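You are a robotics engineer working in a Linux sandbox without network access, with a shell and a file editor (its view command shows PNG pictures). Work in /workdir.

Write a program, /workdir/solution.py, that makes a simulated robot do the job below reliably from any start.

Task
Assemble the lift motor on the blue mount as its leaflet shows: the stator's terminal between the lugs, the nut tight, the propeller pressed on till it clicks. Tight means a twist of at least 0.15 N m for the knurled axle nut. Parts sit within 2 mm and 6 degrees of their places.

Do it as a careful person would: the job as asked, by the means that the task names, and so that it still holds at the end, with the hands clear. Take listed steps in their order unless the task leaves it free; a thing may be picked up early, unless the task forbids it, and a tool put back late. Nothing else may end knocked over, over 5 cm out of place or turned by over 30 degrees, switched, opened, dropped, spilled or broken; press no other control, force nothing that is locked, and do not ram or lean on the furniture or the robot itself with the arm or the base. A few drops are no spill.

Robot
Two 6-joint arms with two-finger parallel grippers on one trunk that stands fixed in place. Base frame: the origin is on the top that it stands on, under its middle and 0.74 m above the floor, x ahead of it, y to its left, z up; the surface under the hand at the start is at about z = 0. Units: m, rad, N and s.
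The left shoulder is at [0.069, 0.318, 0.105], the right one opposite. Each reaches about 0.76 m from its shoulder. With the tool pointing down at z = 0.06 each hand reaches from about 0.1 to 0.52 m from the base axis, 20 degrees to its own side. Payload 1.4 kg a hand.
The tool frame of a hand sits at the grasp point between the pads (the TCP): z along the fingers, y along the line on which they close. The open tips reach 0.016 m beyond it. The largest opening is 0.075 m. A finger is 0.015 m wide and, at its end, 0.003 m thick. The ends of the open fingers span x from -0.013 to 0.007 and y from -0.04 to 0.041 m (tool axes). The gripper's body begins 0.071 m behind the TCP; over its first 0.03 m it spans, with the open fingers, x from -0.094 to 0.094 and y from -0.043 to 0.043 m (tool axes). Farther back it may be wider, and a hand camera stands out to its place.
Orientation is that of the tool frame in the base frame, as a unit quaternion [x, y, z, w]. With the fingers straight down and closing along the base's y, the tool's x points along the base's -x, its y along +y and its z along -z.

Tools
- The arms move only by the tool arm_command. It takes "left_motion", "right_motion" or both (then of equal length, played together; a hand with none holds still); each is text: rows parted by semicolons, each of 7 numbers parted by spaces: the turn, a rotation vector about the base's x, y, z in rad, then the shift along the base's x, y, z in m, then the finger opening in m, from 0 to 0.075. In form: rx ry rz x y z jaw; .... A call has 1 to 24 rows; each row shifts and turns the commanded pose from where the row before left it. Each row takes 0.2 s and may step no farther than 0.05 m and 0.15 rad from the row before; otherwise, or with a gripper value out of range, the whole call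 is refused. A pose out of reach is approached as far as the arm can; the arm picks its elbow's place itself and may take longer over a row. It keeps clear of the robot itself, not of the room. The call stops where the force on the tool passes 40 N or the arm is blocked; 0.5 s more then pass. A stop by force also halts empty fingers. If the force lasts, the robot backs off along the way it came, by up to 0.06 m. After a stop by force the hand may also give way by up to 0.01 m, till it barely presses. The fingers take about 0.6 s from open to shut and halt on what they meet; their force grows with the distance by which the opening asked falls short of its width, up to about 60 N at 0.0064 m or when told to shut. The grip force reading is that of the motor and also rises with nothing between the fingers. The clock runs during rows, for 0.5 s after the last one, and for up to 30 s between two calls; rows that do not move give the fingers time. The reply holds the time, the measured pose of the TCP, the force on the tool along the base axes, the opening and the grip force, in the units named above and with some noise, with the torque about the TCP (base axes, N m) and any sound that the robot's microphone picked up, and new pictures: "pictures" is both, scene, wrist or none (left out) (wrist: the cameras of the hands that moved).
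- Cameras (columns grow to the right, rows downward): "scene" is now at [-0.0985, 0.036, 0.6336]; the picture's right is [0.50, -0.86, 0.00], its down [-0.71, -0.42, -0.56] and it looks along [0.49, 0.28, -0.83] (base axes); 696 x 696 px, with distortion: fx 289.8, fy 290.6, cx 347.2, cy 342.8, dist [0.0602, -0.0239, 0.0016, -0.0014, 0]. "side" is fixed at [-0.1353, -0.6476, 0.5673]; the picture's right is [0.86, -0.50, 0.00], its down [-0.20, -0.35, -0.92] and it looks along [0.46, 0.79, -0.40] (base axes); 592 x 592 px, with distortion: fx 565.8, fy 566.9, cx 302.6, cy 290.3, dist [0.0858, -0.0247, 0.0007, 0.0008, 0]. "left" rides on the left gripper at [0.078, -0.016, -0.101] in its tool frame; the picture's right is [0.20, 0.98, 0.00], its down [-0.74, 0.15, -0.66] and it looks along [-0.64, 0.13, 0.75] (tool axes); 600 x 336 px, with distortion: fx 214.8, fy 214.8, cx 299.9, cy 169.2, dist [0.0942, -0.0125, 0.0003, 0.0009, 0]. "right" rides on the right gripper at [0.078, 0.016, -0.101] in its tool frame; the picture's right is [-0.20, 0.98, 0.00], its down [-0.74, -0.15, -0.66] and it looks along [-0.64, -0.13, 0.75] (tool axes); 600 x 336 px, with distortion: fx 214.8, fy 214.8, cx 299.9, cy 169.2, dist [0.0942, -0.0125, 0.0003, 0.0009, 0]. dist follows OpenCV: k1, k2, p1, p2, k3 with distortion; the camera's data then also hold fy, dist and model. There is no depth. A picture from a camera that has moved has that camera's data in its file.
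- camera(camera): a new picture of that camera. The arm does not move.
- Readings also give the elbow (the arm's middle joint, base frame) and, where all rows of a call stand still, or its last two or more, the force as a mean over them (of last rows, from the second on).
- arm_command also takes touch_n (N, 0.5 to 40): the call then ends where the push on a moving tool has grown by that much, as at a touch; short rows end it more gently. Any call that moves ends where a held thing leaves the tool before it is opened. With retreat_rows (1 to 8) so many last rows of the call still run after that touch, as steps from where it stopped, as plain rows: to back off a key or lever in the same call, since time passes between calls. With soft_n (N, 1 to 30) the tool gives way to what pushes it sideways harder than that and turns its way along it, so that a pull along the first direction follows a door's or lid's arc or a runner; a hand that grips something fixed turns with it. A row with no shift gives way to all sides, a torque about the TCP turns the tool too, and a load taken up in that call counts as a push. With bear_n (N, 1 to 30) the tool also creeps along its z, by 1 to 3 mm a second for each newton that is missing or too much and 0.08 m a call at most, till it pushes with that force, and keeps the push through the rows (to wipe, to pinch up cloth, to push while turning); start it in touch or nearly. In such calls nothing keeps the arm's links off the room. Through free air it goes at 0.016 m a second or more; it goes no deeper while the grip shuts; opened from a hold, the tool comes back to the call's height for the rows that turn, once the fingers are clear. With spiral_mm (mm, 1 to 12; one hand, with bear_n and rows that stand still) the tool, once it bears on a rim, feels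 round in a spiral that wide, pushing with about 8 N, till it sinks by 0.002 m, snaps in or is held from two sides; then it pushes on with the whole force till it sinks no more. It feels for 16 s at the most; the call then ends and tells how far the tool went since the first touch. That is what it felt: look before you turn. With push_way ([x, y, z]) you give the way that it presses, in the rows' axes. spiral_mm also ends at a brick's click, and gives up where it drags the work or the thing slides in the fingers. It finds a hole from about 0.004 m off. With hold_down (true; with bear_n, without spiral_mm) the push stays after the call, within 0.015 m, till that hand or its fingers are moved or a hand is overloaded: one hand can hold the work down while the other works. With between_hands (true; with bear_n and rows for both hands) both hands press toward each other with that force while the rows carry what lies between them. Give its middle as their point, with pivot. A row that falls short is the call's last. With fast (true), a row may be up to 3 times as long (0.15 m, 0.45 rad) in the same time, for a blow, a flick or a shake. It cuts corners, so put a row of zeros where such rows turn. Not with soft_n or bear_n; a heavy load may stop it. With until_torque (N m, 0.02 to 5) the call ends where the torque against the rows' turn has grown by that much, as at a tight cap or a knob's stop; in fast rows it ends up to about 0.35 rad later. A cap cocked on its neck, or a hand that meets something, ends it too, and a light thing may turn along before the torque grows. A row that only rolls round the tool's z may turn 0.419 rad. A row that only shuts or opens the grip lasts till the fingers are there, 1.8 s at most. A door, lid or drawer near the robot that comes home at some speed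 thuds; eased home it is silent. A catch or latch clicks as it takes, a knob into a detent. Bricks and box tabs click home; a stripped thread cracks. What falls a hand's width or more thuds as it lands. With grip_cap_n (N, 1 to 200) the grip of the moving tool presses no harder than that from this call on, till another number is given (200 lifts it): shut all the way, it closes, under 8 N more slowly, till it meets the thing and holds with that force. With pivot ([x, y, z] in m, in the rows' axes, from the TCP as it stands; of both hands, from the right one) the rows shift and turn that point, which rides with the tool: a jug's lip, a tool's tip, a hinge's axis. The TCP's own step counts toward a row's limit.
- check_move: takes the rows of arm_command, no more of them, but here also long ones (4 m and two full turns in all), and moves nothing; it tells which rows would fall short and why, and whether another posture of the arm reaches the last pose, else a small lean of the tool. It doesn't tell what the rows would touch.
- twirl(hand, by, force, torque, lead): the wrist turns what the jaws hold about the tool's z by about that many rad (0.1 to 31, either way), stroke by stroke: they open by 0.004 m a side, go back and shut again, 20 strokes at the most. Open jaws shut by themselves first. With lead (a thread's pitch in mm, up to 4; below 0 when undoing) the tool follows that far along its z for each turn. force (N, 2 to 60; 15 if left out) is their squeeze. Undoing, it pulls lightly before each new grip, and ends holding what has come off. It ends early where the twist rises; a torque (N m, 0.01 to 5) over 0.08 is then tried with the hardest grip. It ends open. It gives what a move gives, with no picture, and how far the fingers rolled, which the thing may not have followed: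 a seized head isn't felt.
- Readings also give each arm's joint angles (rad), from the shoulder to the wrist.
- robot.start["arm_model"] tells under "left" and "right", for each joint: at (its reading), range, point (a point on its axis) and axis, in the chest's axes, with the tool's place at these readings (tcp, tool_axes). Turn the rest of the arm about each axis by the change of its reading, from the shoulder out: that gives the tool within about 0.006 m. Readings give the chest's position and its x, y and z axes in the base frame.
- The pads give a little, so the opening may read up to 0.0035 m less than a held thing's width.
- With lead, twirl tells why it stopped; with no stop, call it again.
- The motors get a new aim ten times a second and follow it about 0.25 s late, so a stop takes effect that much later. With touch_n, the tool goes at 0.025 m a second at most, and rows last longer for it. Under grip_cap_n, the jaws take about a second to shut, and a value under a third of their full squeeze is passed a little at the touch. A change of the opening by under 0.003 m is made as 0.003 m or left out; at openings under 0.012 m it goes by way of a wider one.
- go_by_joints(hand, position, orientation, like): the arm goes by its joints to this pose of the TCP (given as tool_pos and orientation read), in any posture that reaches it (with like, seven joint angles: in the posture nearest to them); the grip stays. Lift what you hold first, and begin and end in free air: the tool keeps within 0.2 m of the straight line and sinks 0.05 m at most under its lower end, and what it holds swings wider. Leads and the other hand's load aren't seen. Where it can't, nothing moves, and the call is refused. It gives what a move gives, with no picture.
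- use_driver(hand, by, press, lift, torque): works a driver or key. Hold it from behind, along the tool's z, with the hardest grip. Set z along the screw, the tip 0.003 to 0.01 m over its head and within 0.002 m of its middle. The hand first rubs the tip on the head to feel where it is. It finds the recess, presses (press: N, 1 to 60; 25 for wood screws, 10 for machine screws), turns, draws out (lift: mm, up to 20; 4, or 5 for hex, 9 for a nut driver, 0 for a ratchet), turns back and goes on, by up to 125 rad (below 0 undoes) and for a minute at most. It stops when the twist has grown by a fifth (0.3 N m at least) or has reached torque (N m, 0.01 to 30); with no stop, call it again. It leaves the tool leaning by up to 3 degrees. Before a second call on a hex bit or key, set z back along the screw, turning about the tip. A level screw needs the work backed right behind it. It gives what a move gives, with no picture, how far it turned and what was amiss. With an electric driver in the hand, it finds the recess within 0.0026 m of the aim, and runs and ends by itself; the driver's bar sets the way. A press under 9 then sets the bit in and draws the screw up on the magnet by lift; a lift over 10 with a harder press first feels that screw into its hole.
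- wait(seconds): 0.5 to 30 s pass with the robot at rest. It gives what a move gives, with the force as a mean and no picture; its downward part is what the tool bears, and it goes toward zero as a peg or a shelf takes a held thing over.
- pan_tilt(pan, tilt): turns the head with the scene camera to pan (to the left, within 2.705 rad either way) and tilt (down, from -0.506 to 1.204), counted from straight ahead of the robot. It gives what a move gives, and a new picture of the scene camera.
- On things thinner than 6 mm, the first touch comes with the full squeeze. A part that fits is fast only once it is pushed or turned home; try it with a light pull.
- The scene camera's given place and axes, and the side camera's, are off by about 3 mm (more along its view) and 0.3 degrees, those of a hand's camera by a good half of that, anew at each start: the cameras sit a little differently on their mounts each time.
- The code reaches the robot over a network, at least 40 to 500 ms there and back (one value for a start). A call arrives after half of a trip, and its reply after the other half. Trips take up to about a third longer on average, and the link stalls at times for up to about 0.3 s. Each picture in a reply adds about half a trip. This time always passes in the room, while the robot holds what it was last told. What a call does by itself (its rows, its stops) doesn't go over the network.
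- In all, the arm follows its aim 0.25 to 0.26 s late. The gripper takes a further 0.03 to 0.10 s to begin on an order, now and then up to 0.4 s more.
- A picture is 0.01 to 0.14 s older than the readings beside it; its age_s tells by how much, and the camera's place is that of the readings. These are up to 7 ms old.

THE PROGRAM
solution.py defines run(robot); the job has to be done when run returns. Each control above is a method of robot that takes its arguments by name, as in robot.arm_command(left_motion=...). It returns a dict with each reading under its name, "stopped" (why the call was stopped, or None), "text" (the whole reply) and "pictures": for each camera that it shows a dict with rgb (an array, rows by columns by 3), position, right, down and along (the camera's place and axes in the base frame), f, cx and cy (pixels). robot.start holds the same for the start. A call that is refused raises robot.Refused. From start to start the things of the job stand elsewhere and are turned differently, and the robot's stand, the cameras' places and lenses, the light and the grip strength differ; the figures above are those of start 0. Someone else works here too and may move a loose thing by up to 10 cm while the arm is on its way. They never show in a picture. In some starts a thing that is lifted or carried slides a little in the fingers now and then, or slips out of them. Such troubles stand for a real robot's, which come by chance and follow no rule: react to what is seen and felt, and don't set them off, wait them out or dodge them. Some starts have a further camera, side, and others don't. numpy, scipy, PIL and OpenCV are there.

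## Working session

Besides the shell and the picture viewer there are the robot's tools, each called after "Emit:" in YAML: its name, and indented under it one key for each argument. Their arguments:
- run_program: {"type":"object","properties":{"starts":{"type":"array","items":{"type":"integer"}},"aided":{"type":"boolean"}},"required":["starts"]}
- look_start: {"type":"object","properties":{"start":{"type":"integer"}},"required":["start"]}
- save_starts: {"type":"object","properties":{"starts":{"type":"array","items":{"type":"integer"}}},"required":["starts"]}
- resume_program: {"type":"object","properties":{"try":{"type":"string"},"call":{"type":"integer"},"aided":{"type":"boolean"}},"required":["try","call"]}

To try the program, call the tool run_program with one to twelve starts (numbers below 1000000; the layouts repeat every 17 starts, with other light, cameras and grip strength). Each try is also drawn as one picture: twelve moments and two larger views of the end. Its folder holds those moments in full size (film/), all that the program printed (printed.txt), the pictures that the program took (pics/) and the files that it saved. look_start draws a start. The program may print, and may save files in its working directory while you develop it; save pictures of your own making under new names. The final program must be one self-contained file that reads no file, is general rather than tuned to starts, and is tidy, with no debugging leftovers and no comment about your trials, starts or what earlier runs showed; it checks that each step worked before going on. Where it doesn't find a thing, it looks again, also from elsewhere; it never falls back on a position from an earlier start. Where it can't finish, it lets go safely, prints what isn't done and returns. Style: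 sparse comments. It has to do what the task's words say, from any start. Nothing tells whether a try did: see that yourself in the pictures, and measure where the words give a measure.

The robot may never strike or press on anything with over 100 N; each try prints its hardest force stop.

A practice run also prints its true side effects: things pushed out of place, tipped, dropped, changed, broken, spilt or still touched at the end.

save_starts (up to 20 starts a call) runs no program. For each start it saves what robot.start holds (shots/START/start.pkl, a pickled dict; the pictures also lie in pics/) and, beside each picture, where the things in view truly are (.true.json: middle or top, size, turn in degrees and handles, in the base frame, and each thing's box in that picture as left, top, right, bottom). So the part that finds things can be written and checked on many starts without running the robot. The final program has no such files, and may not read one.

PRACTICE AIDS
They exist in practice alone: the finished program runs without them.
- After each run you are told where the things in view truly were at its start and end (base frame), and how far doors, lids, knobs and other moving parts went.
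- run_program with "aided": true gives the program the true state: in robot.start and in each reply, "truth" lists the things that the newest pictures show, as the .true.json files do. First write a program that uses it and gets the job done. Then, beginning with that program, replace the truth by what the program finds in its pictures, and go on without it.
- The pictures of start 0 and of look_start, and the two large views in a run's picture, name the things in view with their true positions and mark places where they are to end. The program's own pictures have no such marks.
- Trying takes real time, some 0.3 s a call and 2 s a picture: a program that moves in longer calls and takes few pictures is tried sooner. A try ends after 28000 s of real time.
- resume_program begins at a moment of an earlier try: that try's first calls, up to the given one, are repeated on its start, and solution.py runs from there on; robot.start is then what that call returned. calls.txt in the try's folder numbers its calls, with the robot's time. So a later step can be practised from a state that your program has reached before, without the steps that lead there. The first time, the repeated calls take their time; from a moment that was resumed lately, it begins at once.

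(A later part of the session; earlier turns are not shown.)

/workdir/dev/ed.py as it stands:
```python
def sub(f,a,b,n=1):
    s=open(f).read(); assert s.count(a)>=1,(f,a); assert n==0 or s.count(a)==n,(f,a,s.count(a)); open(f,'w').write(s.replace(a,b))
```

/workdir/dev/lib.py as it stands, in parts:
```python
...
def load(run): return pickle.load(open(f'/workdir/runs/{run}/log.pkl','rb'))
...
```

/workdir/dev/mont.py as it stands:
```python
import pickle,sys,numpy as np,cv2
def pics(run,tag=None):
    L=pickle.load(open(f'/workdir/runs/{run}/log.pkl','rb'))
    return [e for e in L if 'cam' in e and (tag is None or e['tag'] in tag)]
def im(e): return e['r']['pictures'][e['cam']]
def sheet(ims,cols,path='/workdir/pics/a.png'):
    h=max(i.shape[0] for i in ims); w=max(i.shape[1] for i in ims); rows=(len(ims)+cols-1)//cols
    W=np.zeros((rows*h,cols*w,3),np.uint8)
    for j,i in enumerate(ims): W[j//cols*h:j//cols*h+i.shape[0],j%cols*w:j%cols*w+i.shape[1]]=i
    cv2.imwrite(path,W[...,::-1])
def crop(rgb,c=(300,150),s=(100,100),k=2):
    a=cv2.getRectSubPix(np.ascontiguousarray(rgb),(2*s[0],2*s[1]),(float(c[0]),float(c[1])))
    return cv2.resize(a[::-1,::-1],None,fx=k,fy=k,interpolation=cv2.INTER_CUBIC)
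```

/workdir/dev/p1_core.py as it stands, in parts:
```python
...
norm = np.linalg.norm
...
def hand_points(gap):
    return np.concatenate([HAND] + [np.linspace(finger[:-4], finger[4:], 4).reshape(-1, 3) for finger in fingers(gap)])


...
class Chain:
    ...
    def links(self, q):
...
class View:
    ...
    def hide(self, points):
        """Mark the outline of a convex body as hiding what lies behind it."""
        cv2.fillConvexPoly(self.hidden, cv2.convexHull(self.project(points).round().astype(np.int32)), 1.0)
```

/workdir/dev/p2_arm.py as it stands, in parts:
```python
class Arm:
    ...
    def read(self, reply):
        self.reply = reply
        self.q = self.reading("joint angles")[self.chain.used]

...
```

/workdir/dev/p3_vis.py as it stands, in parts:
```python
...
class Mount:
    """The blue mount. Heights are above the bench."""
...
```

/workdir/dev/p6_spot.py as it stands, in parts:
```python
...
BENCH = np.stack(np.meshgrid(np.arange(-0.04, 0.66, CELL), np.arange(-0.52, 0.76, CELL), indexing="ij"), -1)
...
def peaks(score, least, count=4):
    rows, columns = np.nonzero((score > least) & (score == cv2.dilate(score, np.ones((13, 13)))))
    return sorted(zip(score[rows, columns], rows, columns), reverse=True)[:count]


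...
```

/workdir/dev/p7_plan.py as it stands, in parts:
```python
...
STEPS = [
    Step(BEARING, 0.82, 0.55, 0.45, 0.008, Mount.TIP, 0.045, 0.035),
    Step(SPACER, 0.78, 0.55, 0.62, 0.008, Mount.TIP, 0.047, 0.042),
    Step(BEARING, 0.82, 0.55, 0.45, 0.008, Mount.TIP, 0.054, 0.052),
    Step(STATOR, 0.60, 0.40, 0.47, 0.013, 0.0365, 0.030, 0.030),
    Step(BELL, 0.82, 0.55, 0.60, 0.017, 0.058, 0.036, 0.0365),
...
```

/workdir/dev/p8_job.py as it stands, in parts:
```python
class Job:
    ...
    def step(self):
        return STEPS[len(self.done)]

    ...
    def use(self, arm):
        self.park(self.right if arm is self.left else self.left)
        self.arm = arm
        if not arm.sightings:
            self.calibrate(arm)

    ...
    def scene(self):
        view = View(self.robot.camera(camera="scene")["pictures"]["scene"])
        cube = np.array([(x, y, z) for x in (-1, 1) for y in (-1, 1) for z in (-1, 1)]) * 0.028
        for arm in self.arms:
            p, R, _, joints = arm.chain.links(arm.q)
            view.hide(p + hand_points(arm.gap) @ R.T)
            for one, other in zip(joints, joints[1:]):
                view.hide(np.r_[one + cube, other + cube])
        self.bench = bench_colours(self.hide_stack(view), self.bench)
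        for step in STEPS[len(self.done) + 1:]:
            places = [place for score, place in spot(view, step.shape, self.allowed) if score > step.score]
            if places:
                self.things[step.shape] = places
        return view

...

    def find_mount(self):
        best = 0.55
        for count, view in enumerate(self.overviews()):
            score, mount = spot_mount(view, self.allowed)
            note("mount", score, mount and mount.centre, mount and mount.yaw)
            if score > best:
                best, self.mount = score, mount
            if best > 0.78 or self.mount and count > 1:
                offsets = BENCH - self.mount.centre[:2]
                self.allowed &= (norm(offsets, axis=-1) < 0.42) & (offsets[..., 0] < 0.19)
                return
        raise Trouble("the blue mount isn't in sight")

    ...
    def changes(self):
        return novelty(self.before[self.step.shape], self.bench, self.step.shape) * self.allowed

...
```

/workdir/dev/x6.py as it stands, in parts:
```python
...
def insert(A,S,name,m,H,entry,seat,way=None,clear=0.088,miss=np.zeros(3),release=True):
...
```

```bash
cd /workdir/dev; cat p3_vis.py p4_cal.py dbg.py e16.py
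```

```text
def tint(view, name):
    """A colour feature of the picture, white-balanced on its grey parts."""
    if "rgb" not in view.cache:
        rgb = view.rgb.astype(np.float32)
        pixels = rgb[::4, ::4].reshape(-1, 3)
        level = pixels.mean(1)
        pale = pixels[(level > np.percentile(level, 45)) & (np.ptp(pixels, axis=1) < 0.3 * level)]
        pale = pale if len(pale) > 200 else pixels
        cast = np.median(pale / pale.mean(1, keepdims=True), axis=0)
        view.cache["rgb"] = rgb / (cast * np.percentile(pale.mean(1), 30))
    if name not in view.cache:
        r, g, b = np.moveaxis(blur(view.cache["rgb"], 0.6), 2, 0)
        level = (r + g + b) / 3
        view.cache[name] = {
            "light": lambda: level,
            "dark": lambda: -np.minimum(np.max([r, g, b], axis=0), 0.9),
            "blue": lambda: b - r,
            "red": lambda: r - (g + b) / 2,
            "yellow": lambda: (r + g) / 2 - b,
            "green": lambda: g - r,
            "brass": lambda: (g - b) / (level + 0.3),
            "any": lambda: np.log(np.dstack([r, g, b]) + 0.2) / 1.7,
        }[name]()
    return view.cache[name]


def normals(view, points, tangents, outwards):
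    uv = view.project(points)
    along = view.project(points + tangents * 1e-4) - uv
    across = np.c_[along[:, 1], -along[:, 0]] / (norm(along, axis=1)[:, None] + 1e-12)
    side = (across * (view.project(points + outwards * 1e-4) - uv)).sum(1)
    return uv, across * np.where(side < 0, -1, 1)[:, None]


def contrast(image, inner, outer):
    """How far the image falls between two places; with several layers, how much it changes."""
    fall = sample(image, inner) - sample(image, outer)
    return norm(fall, axis=-1) if image.ndim == 3 else fall


def seek_edges(image, uv, across, reach):
    """The steepest fall of the image along each normal: its place and its height."""
    steps = np.arange(-reach - 1, reach + 1.01, 0.25)
    line = uv[:, None] + steps[None, :, None] * across[:, None]
    fall = contrast(image, line[:, :-8], line[:, 8:])
    best = fall.argmax(1)
    rows, k = np.arange(len(uv)), np.clip(best, 1, fall.shape[1] - 2)
    a, b, c = fall[rows, k - 1], fall[rows, k], fall[rows, k + 1]
    offset = steps[4 + k] + 0.25 * np.clip((a - c) / np.minimum(2 * (a - 2 * b + c), -1e-9), -1, 1)
    return uv + offset[:, None] * across, np.where(best == k, b, 0)


def refine(residuals, x, prior, spread, scale, robust=True, rounds=3):
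    """Gauss-Newton. Returns the estimate, the information in the data, and the residuals."""
    weight = np.diag(1 / np.asarray(spread) ** 2)
    for _ in range(rounds):
        r = residuals(x)
        J = np.array([(residuals(x + d) - r) / 1e-5 for d in np.eye(len(x)) * 1e-5]).T
        w = 1 / (1 + (r / scale) ** 2) ** 2 / (2 * scale) ** 2 if robust else np.full(len(r), scale ** -2)
        information = J.T @ (J * w[:, None])
        x = x - np.linalg.solve(information + weight, J.T @ (r * w) + weight @ (x - prior))
    return x, information, residuals(x)


class Mount:
    """The blue mount. Heights are above the bench."""
    HALF, PLATE_NEAR, PLATE_FAR = 0.050, 0.003, 0.0054
    SCREW, SCREW_TOP = 0.040, 0.01055
    FLANGE_R, FLANGE = 0.03115, 0.0301
    TIP = 0.0702

    def __init__(self, centre, yaw):
        self.centre, self.yaw = np.array([centre[0], centre[1], 0.0]), yaw
        self.tip = self.centre + UP * self.TIP

    def outline(self, eye):
        """Points on the borders of the blue area, with the way out of it."""
        points, outwards = [], []
        for way in flat(self.yaw + np.arange(4) * np.pi / 2):
            z = self.PLATE_NEAR if (eye - self.centre) @ way > self.HALF else self.PLATE_FAR
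            for s in np.linspace(-0.04, 0.04, 27):
                points.append(way * self.HALF + np.cross(UP, way) * s + UP * z)
                outwards.append(way)
        for way in flat(self.yaw + np.radians(np.arange(-148, 149, 4))):
            points.append(way * self.FLANGE_R + UP * self.FLANGE)
            outwards.append(-way)
        return np.array(points) + self.centre, np.array(outwards)

    def screws(self):
        corners = flat(self.yaw + np.pi / 4 + np.arange(4) * np.pi / 2)
        return self.centre + corners * self.SCREW * np.sqrt(2) + UP * self.SCREW_TOP

    def align(self, view, reach):
        """Turn the view so that the plate's outline lies roughly on the blue area."""
        blue = np.clip(tint(view, "blue") / (tint(view, "light") + 0.1) / 0.6, 0, 1)
        mask = np.full(blue.shape, 0, np.float32)
        corners = self.centre + flat(self.yaw + np.pi / 4 + np.arange(4) * np.pi / 2) * self.HALF * np.sqrt(2)
        rim = np.concatenate([np.linspace(corners[i - 1], corners[i], 6) for i in range(4)]) + UP * self.PLATE_FAR
        flange = self.centre + flat(np.arange(0, 6.28, 0.2)) * self.FLANGE_R + UP * self.FLANGE
        cv2.fillPoly(mask, [view.project(rim).round().astype(np.int32)], 1.0)
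        cv2.fillPoly(mask, [view.project(flange).round().astype(np.int32)], 0.0)
        padded = cv2.copyMakeBorder(blue.astype(np.float32) - 0.3, *[reach] * 4, cv2.BORDER_CONSTANT, value=0)
        dv, du = np.unravel_index(cv2.matchTemplate(padded, mask, cv2.TM_CCORR).argmax(), (2 * reach + 1,) * 2)
        uv = view.project(self.centre)
        seen, aimed = view.rays([uv + [du - reach, dv - reach], uv])
        view.R = rot(np.cross(seen / norm(seen), aimed / norm(aimed))) @ view.R

    def track(self, view, shift, turn):
        """Correct the view's pose against the mount, from a guess good to `shift` and `turn`."""
        pivot, t0, R0 = self.tip, view.t.copy(), view.R.copy()

        def place(x):
            view.R, view.t = rot(x[3:]) @ R0, pivot + x[:3] + rot(x[3:]) @ (t0 - pivot)

        self.align(view, int(np.clip(2000 * shift + 300 * turn, 8, 60)))
        x = np.r_[0.0, 0.0, 0.0, rotvec(view.R @ R0.T)]
        x[:3] = t0 - pivot - rot(x[3:]) @ (t0 - pivot)
        blue, light = tint(view, "blue"), tint(view, "light")
        pits = blur(light, 2.0) - blur(light, 0.5)
        grid = np.stack(np.meshgrid(*[np.arange(-2, 2.01, 0.2)] * 2), -1).reshape(-1, 2)
        for reach in (10, 6, 3, 2, 1.5):
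            place(x)
            points, outwards = self.outline(view.t)
            uv, across = normals(view, points, np.cross(UP, outwards), outwards)
            found, fall = seek_edges(blue, uv, across, reach)
            beyond = found + 3 * across
            good = (view.shows(uv) & (fall > 0.16) & (sample(light, beyond) > 0.5)
                    & (np.abs(sample(blue, beyond)) < 0.2))
            heads, seen = [], []
            for screw in self.screws() if reach < 3 else []:
                near = view.project(screw) + grid
                depth = map_coordinates(pits, near.T[::-1], order=3, prefilter=False, mode="nearest")
                if view.shows(near).all() and depth.max() > 0.06 and np.abs(grid[depth.argmax()]).max() < 1.9:
                    heads.append(screw)
                    seen.append(near[depth.argmax()])

            def residuals(x):
                place(x)
                edges = ((view.project(points[good]) - found[good]) * across[good]).sum(1)
                dots = (view.project(np.reshape(heads, (-1, 3))) - np.reshape(seen, (-1, 2))).ravel()
                return np.r_[edges, dots, dots, dots, dots]

            x, information, r = refine(residuals, x, np.zeros(6), [shift] * 3 + [turn] * 3, max(0.5, reach / 4))
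        doubt = np.linalg.inv(information + np.eye(6)) + np.diag([0.0005] * 3 + [0.003] * 3) ** 2
        view.weight = np.linalg.cholesky(np.linalg.inv(doubt)).T
        view.support = int((np.abs(r[:good.sum()]) < 0.6).sum())
        view.debug = (found[good], np.reshape(seen, (-1, 2)), r)
        return view.support >= (27 if heads else 35)


def seat_camera(arm, views):
    """Where the hand camera really sits, from where it shows the open fingertips."""
    light = np.minimum(np.max([tint(view, "light") for view in views], axis=0), 1.05)
    probe = View.__new__(View)
    probe.K, probe.dist, probe.R, probe.t = views[0].K, views[0].dist, arm.lens_R, arm.lens_t
    tips = np.array([[0.006, -0.0389, 0.014], [0.006, 0.0389, 0.014]])
    seen = []
    for uv in np.round(probe.project(tips) + [0, 6]):
        patch = cv2.resize(cv2.getRectSubPix(light, (41, 41), tuple(uv)), None, fx=5, fy=5,
                           interpolation=cv2.INTER_CUBIC)
        dark, bright = np.percentile(patch[-50:], 15), np.median(patch[:50])
        labels = cv2.connectedComponents((patch < (dark + bright) / 2).astype(np.uint8))[1]
        if bright < 1.5 * dark or not labels[-1].any():
            return False
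        rows, columns = np.nonzero(labels == np.bincount(labels[-1][labels[-1] > 0]).argmax())
        seen.append(uv + (np.c_[columns, rows][:600].mean(0) - 102) / 5)

    def residuals(shift):
        probe.t = arm.lens_t + shift
        return (probe.project(tips) - seen).ravel()

    shift = least_squares(lambda x: np.r_[residuals(x) / 0.4, x / 0.003], np.zeros(3), x_scale=0.001).x
    r = residuals(shift)
    if norm(shift) > 0.009 or np.abs(r).max() > 1.5:
        return False
    arm.lens_shift = shift
    return True


import pickle
np.set_printoptions(precision=4, suppress=True, linewidth=170)
LOG, TAG, JOB = [], [''], []
class Spy:
    def __init__(s, robot): s.r = robot; s.start = robot.start; s.Refused = robot.Refused
    def __getattr__(s, name):
        f = getattr(s.r, name)
        def call(**kw):
            import sys
            fr = fr0 = sys._getframe(1); names = []
            while fr is not None and len(names) < 9: names.append(fr.f_code.co_name); fr = fr.f_back
            r = f(**kw)
            cmd = fr0.f_locals.get('commands') if name == 'arm_command' else None
            j = JOB[0] if JOB else None
            e = dict(call=name, kw=kw, r=r, tag=(STEPS[min(len(j.done), 6)].shape.name + ':' + '<'.join(n for n in names if n not in ('look', 'send', 'follow', 'move', 'run', 'assemble', 'fit'))) if j else TAG[0])
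            if cmd is not None: e['cmd'] = np.array(cmd); e['side'] = fr0.f_locals['self'].side; e['goal'] = fr0.f_back.f_locals.get('last')
            if name == 'camera':
                e['cam'] = kw['camera']
                for a in j.arms if j else []:
                    if a.side == kw['camera']: e['cal'] = (a.errors.copy(), a.lens_shift.copy())
            if j and j.mount: e['mount'] = (j.mount.centre, j.mount.yaw)
            if j: e['held'] = j.held and (j.held.top.copy(), j.held.axis.copy()); e['done'] = len(j.done)
            if j:
                pl = lambda p: p and (p.top.copy(), p.axis.copy(), p.way)
                e['state'] = dict(arms=[dict(errors=a.errors.copy(), sightings=list(a.sightings), bias=a.bias.copy(), friction=a.friction.copy(), lens_readings=list(a.lens_readings[-15:]), lens_shift=a.lens_shift.copy(), middle=a.middle) for a in j.arms], arm=j.arm.side, pegs=list(j.pegs), held=pl(j.held), last_seen=pl(j.last_seen), heading=j.heading, felt=j.felt, taken=j.taken and (pl(j.taken[0]), j.taken[1]))
            LOG.append(e)
            x = [l for l in r['text'].split('\n') if not l.startswith(('left_', 'right_', 'clock', 'chest', 'head', 'left joints', 'right joints', 'stops so', 'taken', 'fingers rolled', 'strokes'))]
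            if x: OUT.append('   ! %d %s %s' % (len(LOG), name, x))
            return r
        return call
OUT = []
def dump(robot):
    pickle.dump([dict(call='start', r=robot.start)] + LOG, open('log.pkl', 'wb')); open('notes.txt', 'w').write('\n'.join(OUT) + '\n')
    print('calls', len(LOG), 'clock', [e['r']['clock'] for e in LOG if 'clock' in e['r']][-1:], [l[:90] for l in OUT if 'MISHAP' in l or '!' in l and 'snap' not in l and 'torque grew' not in l][:12])
def truth(r, name): return [t for t in r.get('truth', []) if name in t['name'] and 'leaf' not in t['name']]
def true(shape, place):
    T = truth([e for e in LOG if 'cam' in e][-1]['r'], {'bearing': 'ball', 'bell': 'rotor bell'}.get(shape.name, shape.name))
    if not T: return ''
    t = min(T, key=lambda t: norm(np.array(t['centre']) - place.top))
    return 'T(%d %d z%d-%d t%s y%s)' % (*[round(v * 1000) for v in t['centre'][:2] + t['foot_top_z']], t['tilt'], t['yaw'])
def note(*a):
    def f(v):
        if isinstance(v, np.ndarray): return '[' + ' '.join('%.1f' % x for x in v * 1000) + ']'
        if isinstance(v, (float, np.floating)): return '%.3f' % v
        return str(v)
    OUT.append('%d ' % len(LOG) + ' '.join(f(v) for v in a))
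class Dropper(Job):
    dropped = None
    def enter(self, error):
        k = len(self.done)
        if k in WHICH and self.dropped != k:
            self.dropped = k; arm = self.arm
            rnd = np.random.default_rng(int(self.robot.start['left_tool_pos'][0] * 1e5) + k)
            p, R = arm.pose(); off = flat(rnd.uniform(0, 6.28)) * rnd.uniform(0.002, 0.009) + UP * (self.stack_top + rnd.uniform(0.005, 0.02) - self.foot_point()[2])
            if self.step.entry < self.stack_top: self.move(arm, p + UP * off[2], R, step=0.01)
            self.move(arm, p + off, R, step=0.01); note('DROP', off)
            self.last_seen, self.held = self.held.moved(*arm.pose()), None; self.fallen.add(self.step.shape)
            arm.grip(arm.gap + 0.005)
            note('FELL', (arm.look(), true(self.step.shape, self.last_seen))[1])
            raise Mishap('dropped')
        return super().enter(error)
Job = Dropper
WHICH = (0, 1, 2, 3, 4, 5, 6)
```

```bash
cd /workdir; ls runs | tail -70 | tr '\n' ' '; echo; cat dev/lib.py; ls dev /tmp/*.py; du -sh runs; df -h /workdir | tail -1
```

```text
017_start7 018_start4 019_start20 019_start23 019_start26 019_start27 019_start29 019_start30 020_start23 021_start17 021_start19 021_start21 021_start22 021_start25 021_start28 021_start30 021_start31 021_start32 021_start33 022_start19 023_start19 024_start34 024_start35 024_start36 024_start37 024_start39 024_start43 024_start47 024_start50 025_start51 025_start52 026_start53 026_start54 027_start55 027_start56 027_start57 027_start58 027_start59 027_start60 027_start61 027_start62 027_start63 027_start64 027_start65 027_start66 028_start68 028_start69 029_start70 029_start71 029_start72 030_start70 030_start71 030_start72 030_start73 031_start101 031_start85 031_start86 031_start87 031_start88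 031_start89 031_start90 031_start91 031_start92 031_start94 031_start96 031_start98 032_start103 032_start104 032_start106 032_start111 
import pickle,sys,time
exec(''.join(open('/workdir/dev/'+f).read() for f in sorted(__import__('os').listdir('/workdir/dev')) if f.startswith('p') and f[1].isdigit()))
from mont import sheet,crop
np.set_printoptions(precision=3, suppress=True, linewidth=190)
def load(run): return pickle.load(open(f'/workdir/runs/{run}/log.pkl','rb'))
class Fake:
    def __init__(s,start): s.start=start
def views(L,tags=None,cams=('left','right')):
    arms={s:Arm(Fake(L[0]['r']),s) for s in ('left','right')}; out=[]
    for i,e in enumerate(L):
        if 'left_joint angles' in e['r']:
            for a in arms.values(): a.read(e['r'])
        if e.get('cam') in cams and (tags is None or any(e['tag'].startswith(t) for t in tags)):
            v=View(e['r']['pictures'][e['cam']]); v.side=e['cam']; v.tag=e['tag']; v.i=i; v.e=e
            if v.side in arms:
                A=arms[v.side]; tR=v.R@A.lens_R.T; v.q=A.chain.solve(v.t-tR@A.lens_t,tR,A.q); v.gap=A.gap; v.A=A; cal=e.get('cal')
            if v.side in arms:
                if cal: A.errors,A.lens_shift=cal
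                A.mask(v)
            out.append(v)
    return arms,out
def draw(v,pts,c=None,s=(90,90),k=2,cols=((255,255,0),(255,0,255),(0,255,0),(255,128,0))):
    c=np.array((300,120) if c is None else c,float); I=np.ascontiguousarray(crop(v.rgb,c,s,k))
    for P,col in zip(pts,cols):
        for u in np.reshape(P,(-1,2)):
            w=(c-u+np.array(s))*k-0.5
            if np.abs(w).max()<5000: cv2.circle(I,(int(w[0]*16),int(w[1]*16)),10,col,-1,cv2.LINE_AA,4)
    return I
/tmp/a.py
/tmp/b.py
/tmp/c.py
/tmp/d.py
/tmp/d1.py
/tmp/d2.py
/tmp/d3.py
/tmp/d4.py
/tmp/d5.py
/tmp/f1.py
/tmp/f2.py
/tmp/f3.py
/tmp/f4.py
/tmp/f5.py
/tmp/f6.py
/tmp/f7.py
/tmp/f8.py
/tmp/g1.py
/tmp/g2.py
/tmp/g3.py
/tmp/g4.py
/tmp/g5.py
/tmp/gf.py
/tmp/h.py
/tmp/k.py
/tmp/k1.py
/tmp/k2.py
/tmp/k3.py
/tmp/k4.py
/tmp/k5.py
/tmp/k6.py
/tmp/k7.py
/tmp/l1.py
/tmp/lay.py
/tmp/m1.py
/tmp/m10.py
/tmp/m11.py
/tmp/m12.py
/tmp/m13.py
/tmp/m2.py
/tmp/m3.py
/tmp/m4.py
/tmp/m5.py
/tmp/m6.py
/tmp/m7.py
/tmp/m8.py
/tmp/m9.py
/tmp/mh.py
/tmp/n.py
/tmp/n1.py
/tmp/n2.py
/tmp/n3.py
/tmp/n4.py
/tmp/n5.py
/tmp/ov.py
/tmp/q.py
/tmp/s1.py
/tmp/t.py
/tmp/t2.py
/tmp/tr.py
/tmp/w.py

dev:
ba.py
base0.py
base1.py
collect.py
dbg.py
e1.py
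e10.py
e11.py
e12.py
e13.py
e14.py
e15.py
e16.py
e2.py
e3.py
e4.py
e5.py
e6.py
e7.py
e8.py
e9.py
ed.py
final.sh
kin.py
lib.py
lies.py
mk.sh
mont.py
p1_core.py
p2_arm.py
p3_vis.py
p4_cal.py
p5_part.py
p6_spot.py
p6b_fall.py
p7_plan.py
p8_job.py
plot.py
rv.py
start8_0.pkl
summ.py
vis0.py
x6.py
13G	runs
/dev/vda        252G   15G   67G  19% /
```

```bash
cd /workdir; for s in 103 104 106 111; do echo == $s; grep -E "==|MISHAP|DROP|FELL|new|lies" runs/032_start$s/notes.txt | cut -c1-150 | head -70; done
```

```text
== 103
19 == bearing 0
43 DROP [3.3 6.6 11.8]
45 FELL T(344 127 z0-7 t180 y6.0)
45 MISHAP dropped
45 == bearing 1
57 new 0.000 [338.0 134.0 22.0]
63 lies 0.838 [340.1 135.1 0.0] 180.000 0.000 T(344 127 z0-7 t180 y6.0)
97 == spacer 0
121 DROP [3.8 5.0 9.6]
123 FELL T(457 116 z0-10 t0 y-46.0)
123 MISHAP dropped
123 == spacer 1
135 new 0.000 [454.0 124.0 22.0]
141 lies 0.693 [454.7 120.7 4.0] 165.387 -5.518 T(457 116 z0-10 t0 y-46.0)
171 == bearing 0
173 new 0.000 [234.0 -76.0 24.0]
179 lies 0.803 [231.3 -76.7 18.0] 0.000 0.000 T(236 -83 z18-25 t0 y69.0)
202 DROP [2.3 -1.4 13.8]
204 FELL T(367 50 z52-59 t0 y46.0)
204 MISHAP dropped
204 == bearing 1
207 == stator 0
232 DROP [4.5 1.3 34.3]
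234 FELL T(359 50 z30-52 t0 y-90.0)
234 MISHAP dropped
234 == stator 1
238 == bell 0
252 MISHAP it slipped out of the fingers
252 == bell 1
256 new 0.000 [464.0 -46.0 22.0]
262 lies 0.824 [434.4 -57.9 12.0] 0.000 0.000 T(439 -65 z0-28 t0 y-130.0)
268 lies 0.822 [435.1 -59.1 12.0] 0.000 0.000 T(439 -65 z0-28 t0 y-130.0)
290 DROP [4.3 -2.6 15.1]
292 FELL T(371 47 z38-95 t22 y-81.0)
292 MISHAP dropped
292 == bell 2
304 new 0.000 [430.0 62.0 22.0]
310 lies 0.439 [392.0 32.6 32.0] 82.636 165.020 T(371 47 z38-95 t22 y-81.0)
310 new 0.000 [368.0 90.0 22.0]
316 lies 0.708 [368.0 52.0 56.0] 163.345 153.435 T(371 47 z38-95 t22 y-81.0)
322 lies 0.723 [374.3 52.6 56.0] 172.552 90.000 T(371 47 z38-95 t22 y-81.0)
346 lies 0.755 [187.4 55.6 10.0] 171.297 50.377 T(187 44 z0-28 t180 y96.0)
352 lies 0.786 [186.1 54.4 12.0] 180.000 0.000 T(187 44 z0-28 t180 y96.0)
378 lies 0.730 [410.0 354.3 26.0] 90.000 -80.000 T(414 352 z-7-65 t90 y-168.0)
404 lies 0.836 [222.7 134.9 10.0] 0.000 0.000 T(224 125 z0-28 t0 y-125.0)
450 == nut 0
461 MISHAP it isn't where it was
461 == nut 1
492 DROP [-7.8 -0.8 3.3]
494 FELL T(309 61 z0-19 t0 y-41.0)
494 MISHAP dropped
494 == nut 2
510 MISHAP the fingers didn't close on it
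510 == nut 3
523 MISHAP the fingers didn't close on it
523 == nut 4
534 MISHAP the fingers didn't close on it
534 == nut 5
547 MISHAP the fingers didn't close on it
547 == nut 6
556 MISHAP the fingers didn't close on it
556 == nut 7
564 MISHAP it isn't on the axle
564 == nut 8
574 MISHAP the fingers didn't close on it
574 == nut 9
582 MISHAP it isn't on the axle
== 104
10 == bearing 0
32 DROP [-1.5 -3.0 1.6]
34 FELL T(206 205 z18-25 t0 y62.0)
34 MISHAP dropped
34 == bearing 1
46 new 0.000 [298.0 388.0 22.0]
52 lies 0.336 [268.9 408.9 28.0] 90.000 72.552 T(206 205 z18-25 t0 y62.0)
52 new 0.000 [328.0 412.0 22.0]
58 lies 0.368 [325.9 409.1 32.0] 108.862 -128.571 T(206 205 z18-25 t0 y62.0)
58 new 0.000 [310.1 302.3 84.6]
64 lies 0.237 [293.1 320.2 28.0] 104.897 140.000 T(206 205 z18-25 t0 y62.0)
64 new 0.000 [202.0 210.0 24.0]
70 lies 0.834 [202.0 214.0 18.0] 0.000 0.000 T(206 205 z18-25 t0 y62.0)
96 == spacer 0
126 DROP [1.0 3.4 -1.0]
128 FELL T(257 392 z0-10 t0 y-113.0)
128 MISHAP dropped
128 == spacer 1
140 new 0.000 [250.0 394.0 22.0]
146 lies 0.776 [252.7 396.7 4.0] 0.000 0.000 T(257 392 z0-10 t0 y-113.0)
186 new 0.000 [400.0 274.0 22.0]
192 lies 0.774 [409.4 275.3 6.0] 90.000 152.552 T(413 270 z-3-16 t90 y66.0)
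217 lies 0.784 [166.7 565.0 8.0] 0.000 0.000 T(167 563 z0-10 t180 y-149.0)
250 == bearing 0
252 new 0.000 [298.0 388.0 22.0]
258 lies 0.309 [271.0 402.0 28.0] 75.146 87.620 T(317 300 z35-42 t0 y150.0)
258 new 0.000 [330.0 412.0 22.0]
264 lies 0.383 [332.4 406.9 28.0] 108.136 -146.468 T(317 300 z35-42 t0 y150.0)
283 new 0.000 [206.0 -58.0 24.0]
291 lies 0.440 [204.6 -54.7 18.0] 30.784 -70.288 T(144 67 z-3-24 t90 y42.0)
291 MISHAP it isn't in sight
291 == bearing 1
295 new 0.000 [298.0 388.0 22.0]
301 lies 0.421 [286.1 408.7 12.0] 117.892 -108.777 T(317 300 z35-42 t0 y150.0)
301 new 0.000 [330.0 412.0 22.0]
307 lies 0.354 [328.0 412.6 26.0] 108.862 -128.571 T(317 300 z35-42 t0 y150.0)
326 new 0.000 [206.0 -58.0 24.0]
334 lies 0.438 [203.9 -52.6 22.0] 142.233 111.598 T(144 67 z-3-24 t90 y42.0)
334 MISHAP it isn't in sight
334 == bearing 2
338 new 0.000 [298.0 388.0 22.0]
344 lies 0.317 [276.9 407.0 14.0] 75.146 87.620 T(317 300 z35-42 t0 y150.0)
344 new 0.000 [330.0 412.0 22.0]
350 lies 0.427 [350.7 386.7 12.0] 101.661 -104.832 T(317 300 z35-42 t0 y150.0)
369 new 0.000 [206.0 -58.0 24.0]
377 lies 0.425 [199.9 -55.4 24.0] 30.283 -24.591 T(144 67 z-3-24 t90 y42.0)
377 MISHAP it isn't in sight
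377 == bearing 3
381 new 0.000 [298.0 388.0 22.0]
387 lies 0.410 [285.4 409.4 12.0] 117.892 -108.777 T(317 300 z35-42 t0 y150.0)
387 new 0.000 [330.0 412.0 22.0]
393 lies 0.363 [328.0 412.6 26.0] 108.862 -128.571 T(317 300 z35-42 t0 y150.0)
412 new 0.000 [206.0 -58.0 24.0]
420 lies 0.422 [206.6 -52.6 20.0] 32.640 -83.999 T(144 67 z-3-24 t90 y42.0)
420 MISHAP it isn't in sight
420 == bearing 4
424 new 0.000 [298.0 388.0 22.0]
430 lies 0.367 [320.6 412.4 32.0] 117.892 -108.777 T(317 300 z35-42 t0 y150.0)
430 new 0.000 [332.0 412.0 22.0]
436 lies 0.327 [334.6 408.7 22.0] 115.503 -145.447 T(317 300 z35-42 t0 y150.0)
455 new 0.000 [206.0 -58.0 24.0]
463 lies 0.420 [206.0 -52.6 20.0] 39.692 -79.916 T(144 67 z-3-24 t90 y42.0)
463 MISHAP it isn't in sight
463 == bearing 5
467 new 0.000 [298.0 388.0 22.0]
473 lies 0.406 [284.0 402.0 20.0] 113.835 -92.881 T(317 300 z35-42 t0 y150.0)
473 new 0.000 [330.0 412.0 22.0]
479 lies 0.336 [301.3 430.9 2.0] 90.000 32.552 T(317 300 z35-42 t0 y150.0)
498 new 0.000 [206.0 -58.0 24.0]
506 lies 0.431 [206.0 -54.6 18.0] 147.817 95.971 T(144 67 z-3-24 t90 y42.0)
== 106
19 == bearing 0
39 DROP [-3.4 -0.2 -0.7]
41 FELL T(318 -53 z-4-26 t90 y-78.0)
41 MISHAP dropped
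41 == bearing 1
53 new 0.000 [310.0 -52.0 22.0]
59 lies 0.520 [312.7 -54.7 8.0] 82.573 12.509 T(318 -53 z-4-26 t90 y-78.0)
84 lies 0.856 [244.4 4.3 2.0] 180.000 0.000 T(247 2 z0-7 t180 y-94.0)
114 == spacer 0
140 DROP [-0.6 5.5 6.0]
142 FELL T(305 240 z0-10 t0 y169.0)
142 MISHAP dropped
142 == spacer 1
154 new 0.000 [468.0 38.0 22.0]
160 lies 0.100 [484.9 18.6 4.0] 23.303 -139.608 T(305 240 z0-10 t0 y169.0)
160 new 0.000 [368.0 256.0 22.0]
166 lies 0.139 [368.9 262.1 0.0] 25.783 180.000 T(305 240 z0-10 t0 y169.0)
166 new 0.000 [364.6 54.7 92.6]
172 lies 0.337 [364.6 48.7 38.0] 42.428 136.094 T(305 240 z0-10 t0 y169.0)
172 new 0.000 [292.0 232.0 24.0]
178 lies 0.763 [301.6 241.3 0.0] 0.000 0.000 T(305 240 z0-10 t0 y169.0)
213 == bearing 0
215 new 0.000 [378.0 48.0 22.0]
221 lies 0.462 [364.7 50.0 38.0] 0.000 0.000 T(367 50 z35-42 t180 y-111.0)
227 new 0.000 [464.0 42.0 22.0]
233 lies 0.443 [482.7 24.6 6.0] 123.711 -152.945 T(367 50 z35-42 t180 y-111.0)
233 new 0.000 [256.0 -102.0 24.0]
240 lies 0.838 [252.0 -106.0 14.0] 180.000 0.000 T(259 -103 z18-25 t0 y95.0)
259 DROP [0.6 -4.8 5.6]
261 FELL T(367 50 z35-42 t180 y-111.0)
261 MISHAP dropped
261 == bearing 1
273 new 0.000 [344.0 -22.0 22.0]
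279 lies 0.832 [346.3 -25.3 0.0] 10.534 45.000 T(352 -22 z0-7 t180 y73.0)
284 MISHAP it isn't where it was
284 == bearing 2
288 new 0.000 [286.0 -26.0 22.0]
294 lies 0.826 [287.4 -31.3 0.0] 7.448 0.000 T(293 -28 z0-7 t180 y69.0)
332 == stator 0
366 DROP [-3.3 -2.7 35.2]
368 FELL T(359 50 z30-52 t0 y-90.0)
368 MISHAP dropped
368 == stator 1
372 == bell 0
401 DROP [-2.3 4.8 20.5]
403 FELL T(366 55 z37-95 t24 y42.0)
403 MISHAP dropped
403 == bell 1
414 new 0.000 [434.0 58.0 22.0]
420 lies 0.312 [396.0 40.0 16.0] 75.275 -155.237 T(366 55 z37-95 t24 y42.0)
420 new 0.000 [352.0 66.0 22.0]
426 lies 0.738 [365.1 56.0 56.0] 0.000 0.000 T(366 55 z37-95 t24 y42.0)
436 new 0.000 [364.0 86.0 22.0]
442 lies 0.750 [364.4 55.9 56.0] 0.000 0.000 T(366 55 z37-95 t24 y42.0)
448 lies 0.741 [363.6 56.1 56.0] 0.000 0.000 T(366 55 z37-95 t24 y42.0)
469 new 0.000 [430.0 10.0 23.0]
476 lies 0.388 [394.0 43.7 28.0] 75.146 -167.620 T(366 55 z37-95 t24 y42.0)
476 new 0.000 [378.0 -368.0 23.0]
483 lies 0.714 [372.0 -406.0 22.0] 90.000 172.552 T(366 55 z37-95 t24 y42.0)
489 lies 0.726 [371.3 -407.4 22.0] 90.000 172.552 T(366 55 z37-95 t24 y42.0)
497 MISHAP the fingers didn't close on it
497 == bell 2
510 new 0.000 [434.0 56.0 22.0]
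516 lies 0.447 [396.0 42.4 32.0] 75.103 120.000 T(366 55 z37-95 t24 y42.0)
516 new 0.000 [348.0 64.0 22.0]
522 lies 0.738 [366.0 57.7 56.0] 0.000 0.000 T(366 55 z37-95 t24 y42.0)
547 new 0.000 [428.0 10.0 23.0]
554 lies 0.447 [390.0 46.0 32.0] 0.000 0.000 T(366 55 z37-95 t24 y42.0)
554 new 0.000 [380.0 -352.0 23.0]
561 lies 0.679 [371.3 -386.4 22.0] 90.000 167.448 T(366 55 z37-95 t24 y42.0)
== 111
10 == bearing 0
32 DROP [5.7 3.3 4.7]
34 FELL T(183 126 z18-25 t0 y98.0)
34 MISHAP dropped
34 == bearing 1
46 new 0.000 [380.0 162.0 22.0]
52 lies 0.781 [384.9 160.6 2.0] 180.000 0.000 T(387 160 z0-7 t180 y24.0)
86 == spacer 0
110 DROP [0.4 -3.2 13.3]
112 FELL T(242 244 z27-46 t91 y-170.0)
112 MISHAP dropped
112 == spacer 1
124 new 0.000 [256.0 256.0 22.0]
130 lies 0.640 [241.1 244.1 32.0] 90.000 92.552 T(242 244 z27-46 t91 y-170.0)
138 MISHAP the fingers didn't close on it
138 == spacer 2
151 new 0.000 [256.0 256.0 22.0]
157 lies 0.663 [241.3 246.4 32.0] 90.000 100.000 T(242 244 z27-46 t91 y-170.0)
165 MISHAP the fingers didn't close on it
165 == spacer 3
178 new 0.000 [256.0 256.0 22.0]
184 lies 0.616 [240.6 244.9 32.0] 90.000 100.000 T(242 244 z27-46 t91 y-170.0)
189 new 0.000 [334.0 456.0 22.0]
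195 lies 0.035 [347.0 418.0 32.0] 0.000 0.000 T(242 244 z27-46 t91 y-170.0)
198 new 0.000 [132.0 336.0 22.0]
210 new 0.000 [186.0 28.0 24.0]
217 lies 0.667 [180.7 48.0 14.0] 116.115 -8.277 T(242 244 z27-46 t91 y-170.0)
225 MISHAP the fingers didn't close on it
225 == spacer 4
238 new 0.000 [256.0 256.0 22.0]
244 lies 0.649 [241.3 246.4 32.0] 90.000 100.000 T(242 244 z27-46 t91 y-170.0)
252 MISHAP the fingers didn't close on it
252 == spacer 5
265 new 0.000 [256.0 256.0 22.0]
271 lies 0.635 [241.1 244.9 32.0] 90.000 100.000 T(242 244 z27-46 t91 y-170.0)
279 MISHAP the fingers didn't close on it
279 == spacer 6
292 new 0.000 [256.0 256.0 22.0]
298 lies 0.636 [241.1 243.6 32.0] 90.000 100.000 T(242 244 z27-46 t91 y-170.0)
306 MISHAP the fingers didn't close on it
306 == spacer 7
319 new 0.000 [256.0 256.0 22.0]
325 lies 0.638 [240.0 246.0 34.0] 90.000 92.552 T(242 244 z27-46 t91 y-170.0)
333 MISHAP the fingers didn't close on it
333 == spacer 8
346 new 0.000 [256.0 258.0 22.0]
352 lies 0.655 [240.6 247.1 32.0] 82.573 87.491 T(242 246 z27-46 t91 y-175.0)
360 MISHAP the fingers didn't close on it
360 == spacer 9
373 new 0.000 [254.0 258.0 22.0]
379 lies 0.624 [239.9 246.3 32.0] 90.000 92.552 T(242 246 z27-46 t90 y-171.0)
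387 MISHAP the fingers didn't close on it
```

```bash
cd /workdir/dev; cat > replay.py <<'E'
from lib import *
def note(*a): pass
import lib; lib.note=note
def replay(run, upto=None):
    """yields (i, job, view) at each scene picture"""
    L=load(run)
    class R:
        start=L[0]['r']
        def camera(s,camera): return s.r
    r=R(); j=Job(r)
    for i,e in enumerate(L[1:],1):
        if upto and i>upto: return
        if 'left_joint angles' in e['r']:
            for a in j.arms: a.read(e['r'])
        if e.get('mount') is not None and j.mount is None:
            j.mount=Mount(*e['mount']); off=BENCH-j.mount.centre[:2]
            j.allowed&=(norm(off,axis=-1)<0.42)&(off[...,0]<0.19)
        j.done=STEPS[:e.get('done',0)]
        if j.mount is not None and len(j.done)<7 and 'calibrate' not in e['tag'] and 'find_mount' not in e['tag']: j.before.setdefault(j.step.shape,j.bench)
        if e.get('cam')=='scene':
            r.r=e['r']; v=j.scene(); j.e=e; yield i,j,v
def truths(e,name): return [t for t in e['r'].get('truth',[]) if name in t['name'] and 'leaf' not in t['name']]
E
cat > /tmp/r1.py <<'E'
import sys; sys.path.insert(0,'/workdir/dev')
from replay import *
run=sys.argv[1]; at=list(map(int,sys.argv[2:])); ims=[]
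for i,j,v in replay(run,max(at)):
    if any(a>=i>a-6 for a in at) and j.step.shape in j.before:
        new=j.changes(); print(i,j.step.shape.name,[(round(float(s),3),(BENCH[a,b]*1000).round().tolist()) for s,a,b in peaks(new,0.02,10)])
        print('   ',[(t['name'][:10],np.round(np.array(t['centre'])*1000).tolist()) for t in truths(j.e,{'bearing':'ball','bell':'rotor bell'}.get(j.step.shape.name,j.step.shape.name))])
        f=lambda c:(np.clip(np.nan_to_num(np.exp(c*1.7)-0.2),0,1.5)*170).astype(np.uint8)[::-1,::-1]
        ims=[f(j.before[j.step.shape]),f(j.bench),np.dstack([(np.clip(new/0.2,0,1)*255).astype(np.uint8)[::-1,::-1]]*3)]
cv2.imwrite('/workdir/pics/a.png',np.vstack(ims)[...,::-1])
E
python /tmp/r1.py 032_start104 46 252 283
```

```text
46 bearing [(0.452, [298.0, 388.0]), (0.419, [210.0, 710.0]), (0.362, [328.0, 412.0]), (0.318, [276.0, 430.0]), (0.311, [500.0, 442.0]), (0.303, [238.0, 448.0]), (0.252, [486.0, 480.0]), (0.166, [196.0, 664.0]), (0.147, [456.0, 530.0]), (0.142, [456.0, 484.0])]
    [('ball beari', [206.0, 205.0, 22.0]), ('ball beari', [144.0, 67.0, 11.0])]
252 bearing [(0.452, [298.0, 388.0]), (0.423, [210.0, 710.0]), (0.352, [330.0, 412.0]), (0.312, [500.0, 442.0]), (0.309, [274.0, 430.0]), (0.307, [238.0, 446.0]), (0.297, [422.0, 706.0]), (0.269, [370.0, 640.0]), (0.25, [484.0, 478.0]), (0.176, [398.0, 340.0])]
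    [('ball beari', [317.0, 300.0, 39.0]), ('ball beari', [144.0, 67.0, 11.0])]
```

View /workdir/pics/a.png

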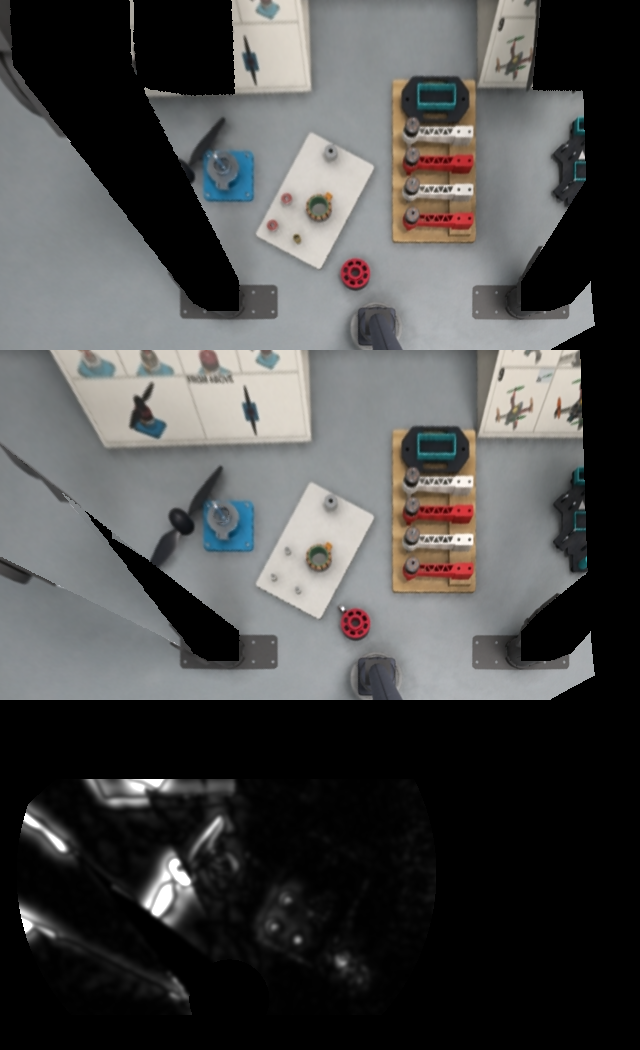

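```bash
cat > /tmp/r2.py <<'E'
import sys; sys.path.insert(0,'/workdir/dev')
from replay import *
ims=[]
for run,n in (('032_start104',3),('031_start85',3)):
    k=0
    for i,j,v in replay(run,330):
        I=v.rgb.copy(); e=cv2.morphologyEx(np.uint8(v.hidden),cv2.MORPH_GRADIENT,np.ones((2,2))); I[e>0]=(255,255,0)
        ims.append(I[60:560,60:660]); k+=1; print(run,i,j.e['tag'])
        if k==n: break
cv2.imwrite('/workdir/pics/a.png',np.vstack([np.hstack(ims[:3]),np.hstack(ims[3:])])[...,::-1])
E
python /tmp/r2.py
```

```text
032_start104 1 bearing:scene<overviews<find_mount<<module><_run_code<_run_module_as_main
032_start104 11 bearing:scene<overviews<guesses<find<<module><_run_code
032_start104 46 bearing:scene<overviews<guesses<find<<module><_run_code
031_start85 1 bearing:scene<overviews<find_mount<<module><_run_code<_run_module_as_main
031_start85 11 bearing:scene<overviews<guesses<find<<module><_run_code
031_start85 40 spacer:scene<overviews<guesses<find<<module><_run_code
```

View /workdir/pics/a.png

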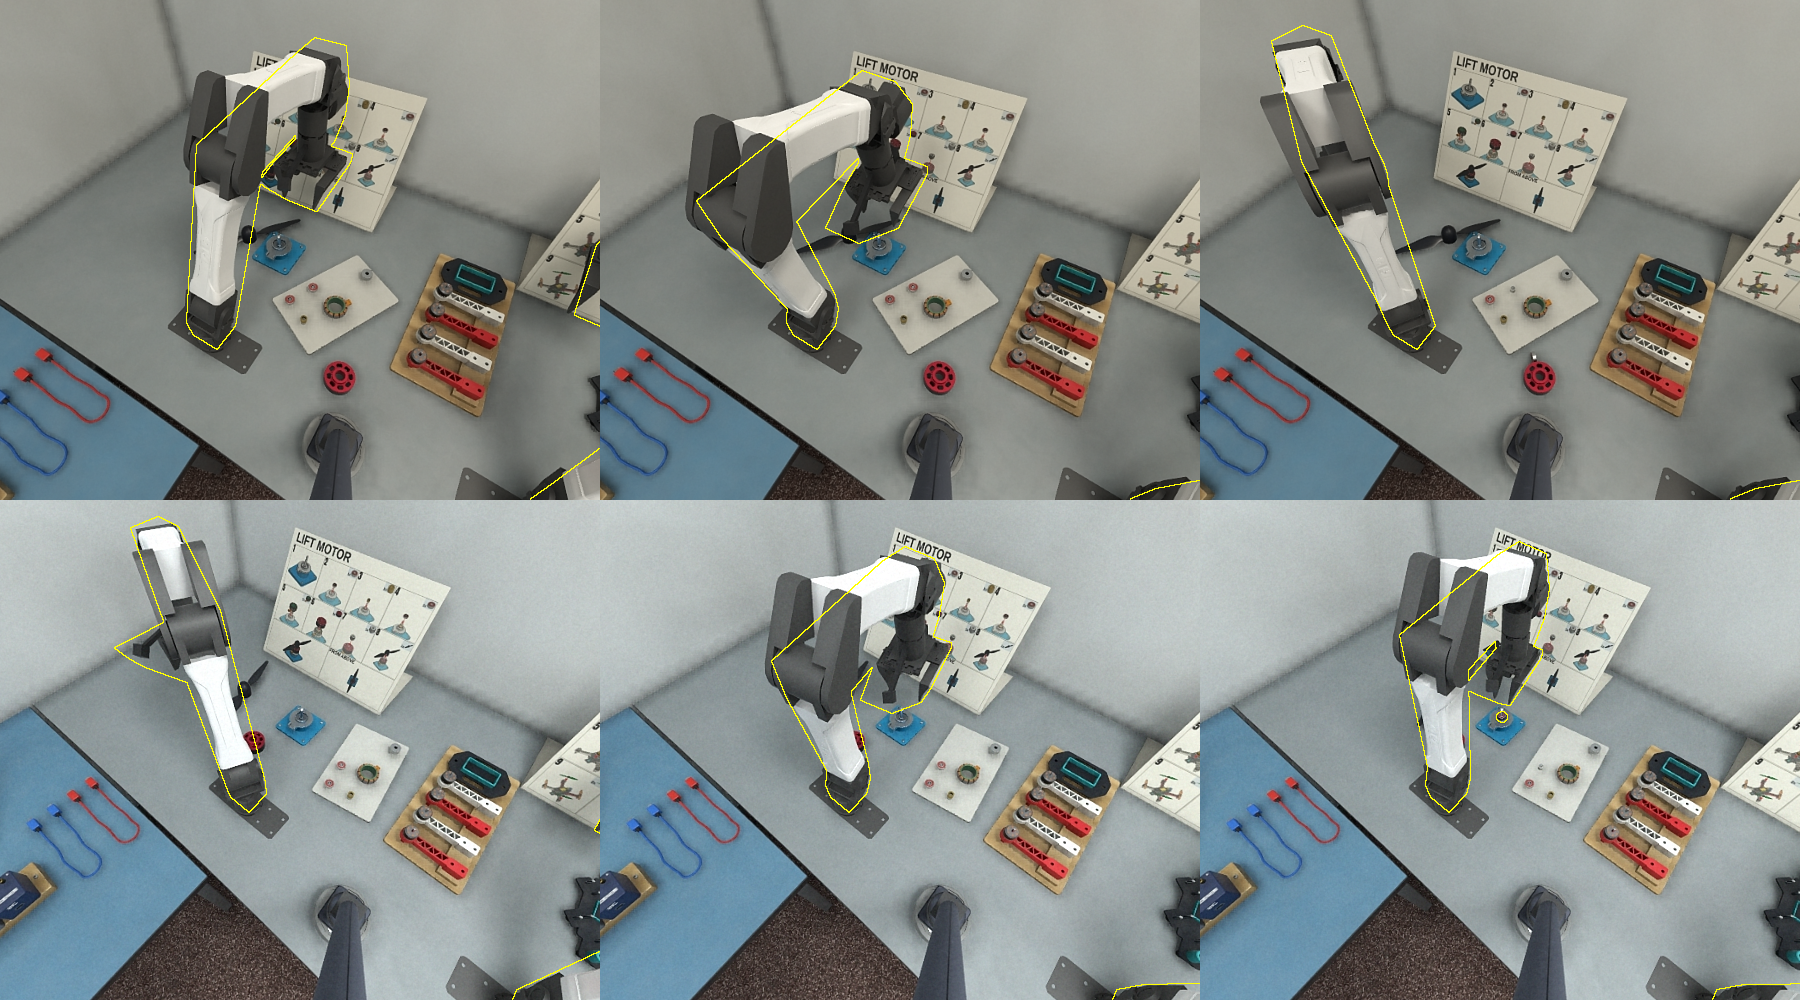

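```bash
cd /workdir/dev; cat > /tmp/e.py <<'E'
import sys; sys.path.insert(0,'/workdir/dev')
from ed import sub
sub('p8_job.py','''            p, R, _, joints = arm.chain.links(arm.q)
            view.hide(p + hand_points(arm.gap) @ R.T)
            for one, other in zip(joints, joints[1:]):
                view.hide(np.r_[one + cube, other + cube])
''','''            p, R, axes, joints = arm.chain.links(arm.q)
            view.hide(p + hand_points(arm.gap) @ R.T)
            for one, other in zip(joints, joints[1:]):
                view.hide(np.r_[one + cube, other + cube])
            # The forearm rises from the elbow on a wide bracket.
            crest = np.cross(axes[2], joints[3] - joints[2]) * 0.25
            view.hide(np.r_[joints[2] + 1.3 * cube, joints[2] + crest * np.sign(crest[2]) + 1.3 * cube, joints[3] + cube])
''')
E
python /tmp/e.py; python /tmp/r2.py
```

```text
032_start104 1 bearing:scene<overviews<find_mount<<module><_run_code<_run_module_as_main
032_start104 11 bearing:scene<overviews<guesses<find<<module><_run_code
032_start104 46 bearing:scene<overviews<guesses<find<<module><_run_code
031_start85 1 bearing:scene<overviews<find_mount<<module><_run_code<_run_module_as_main
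031_start85 11 bearing:scene<overviews<guesses<find<<module><_run_code
031_start85 40 spacer:scene<overviews<guesses<find<<module><_run_code
```

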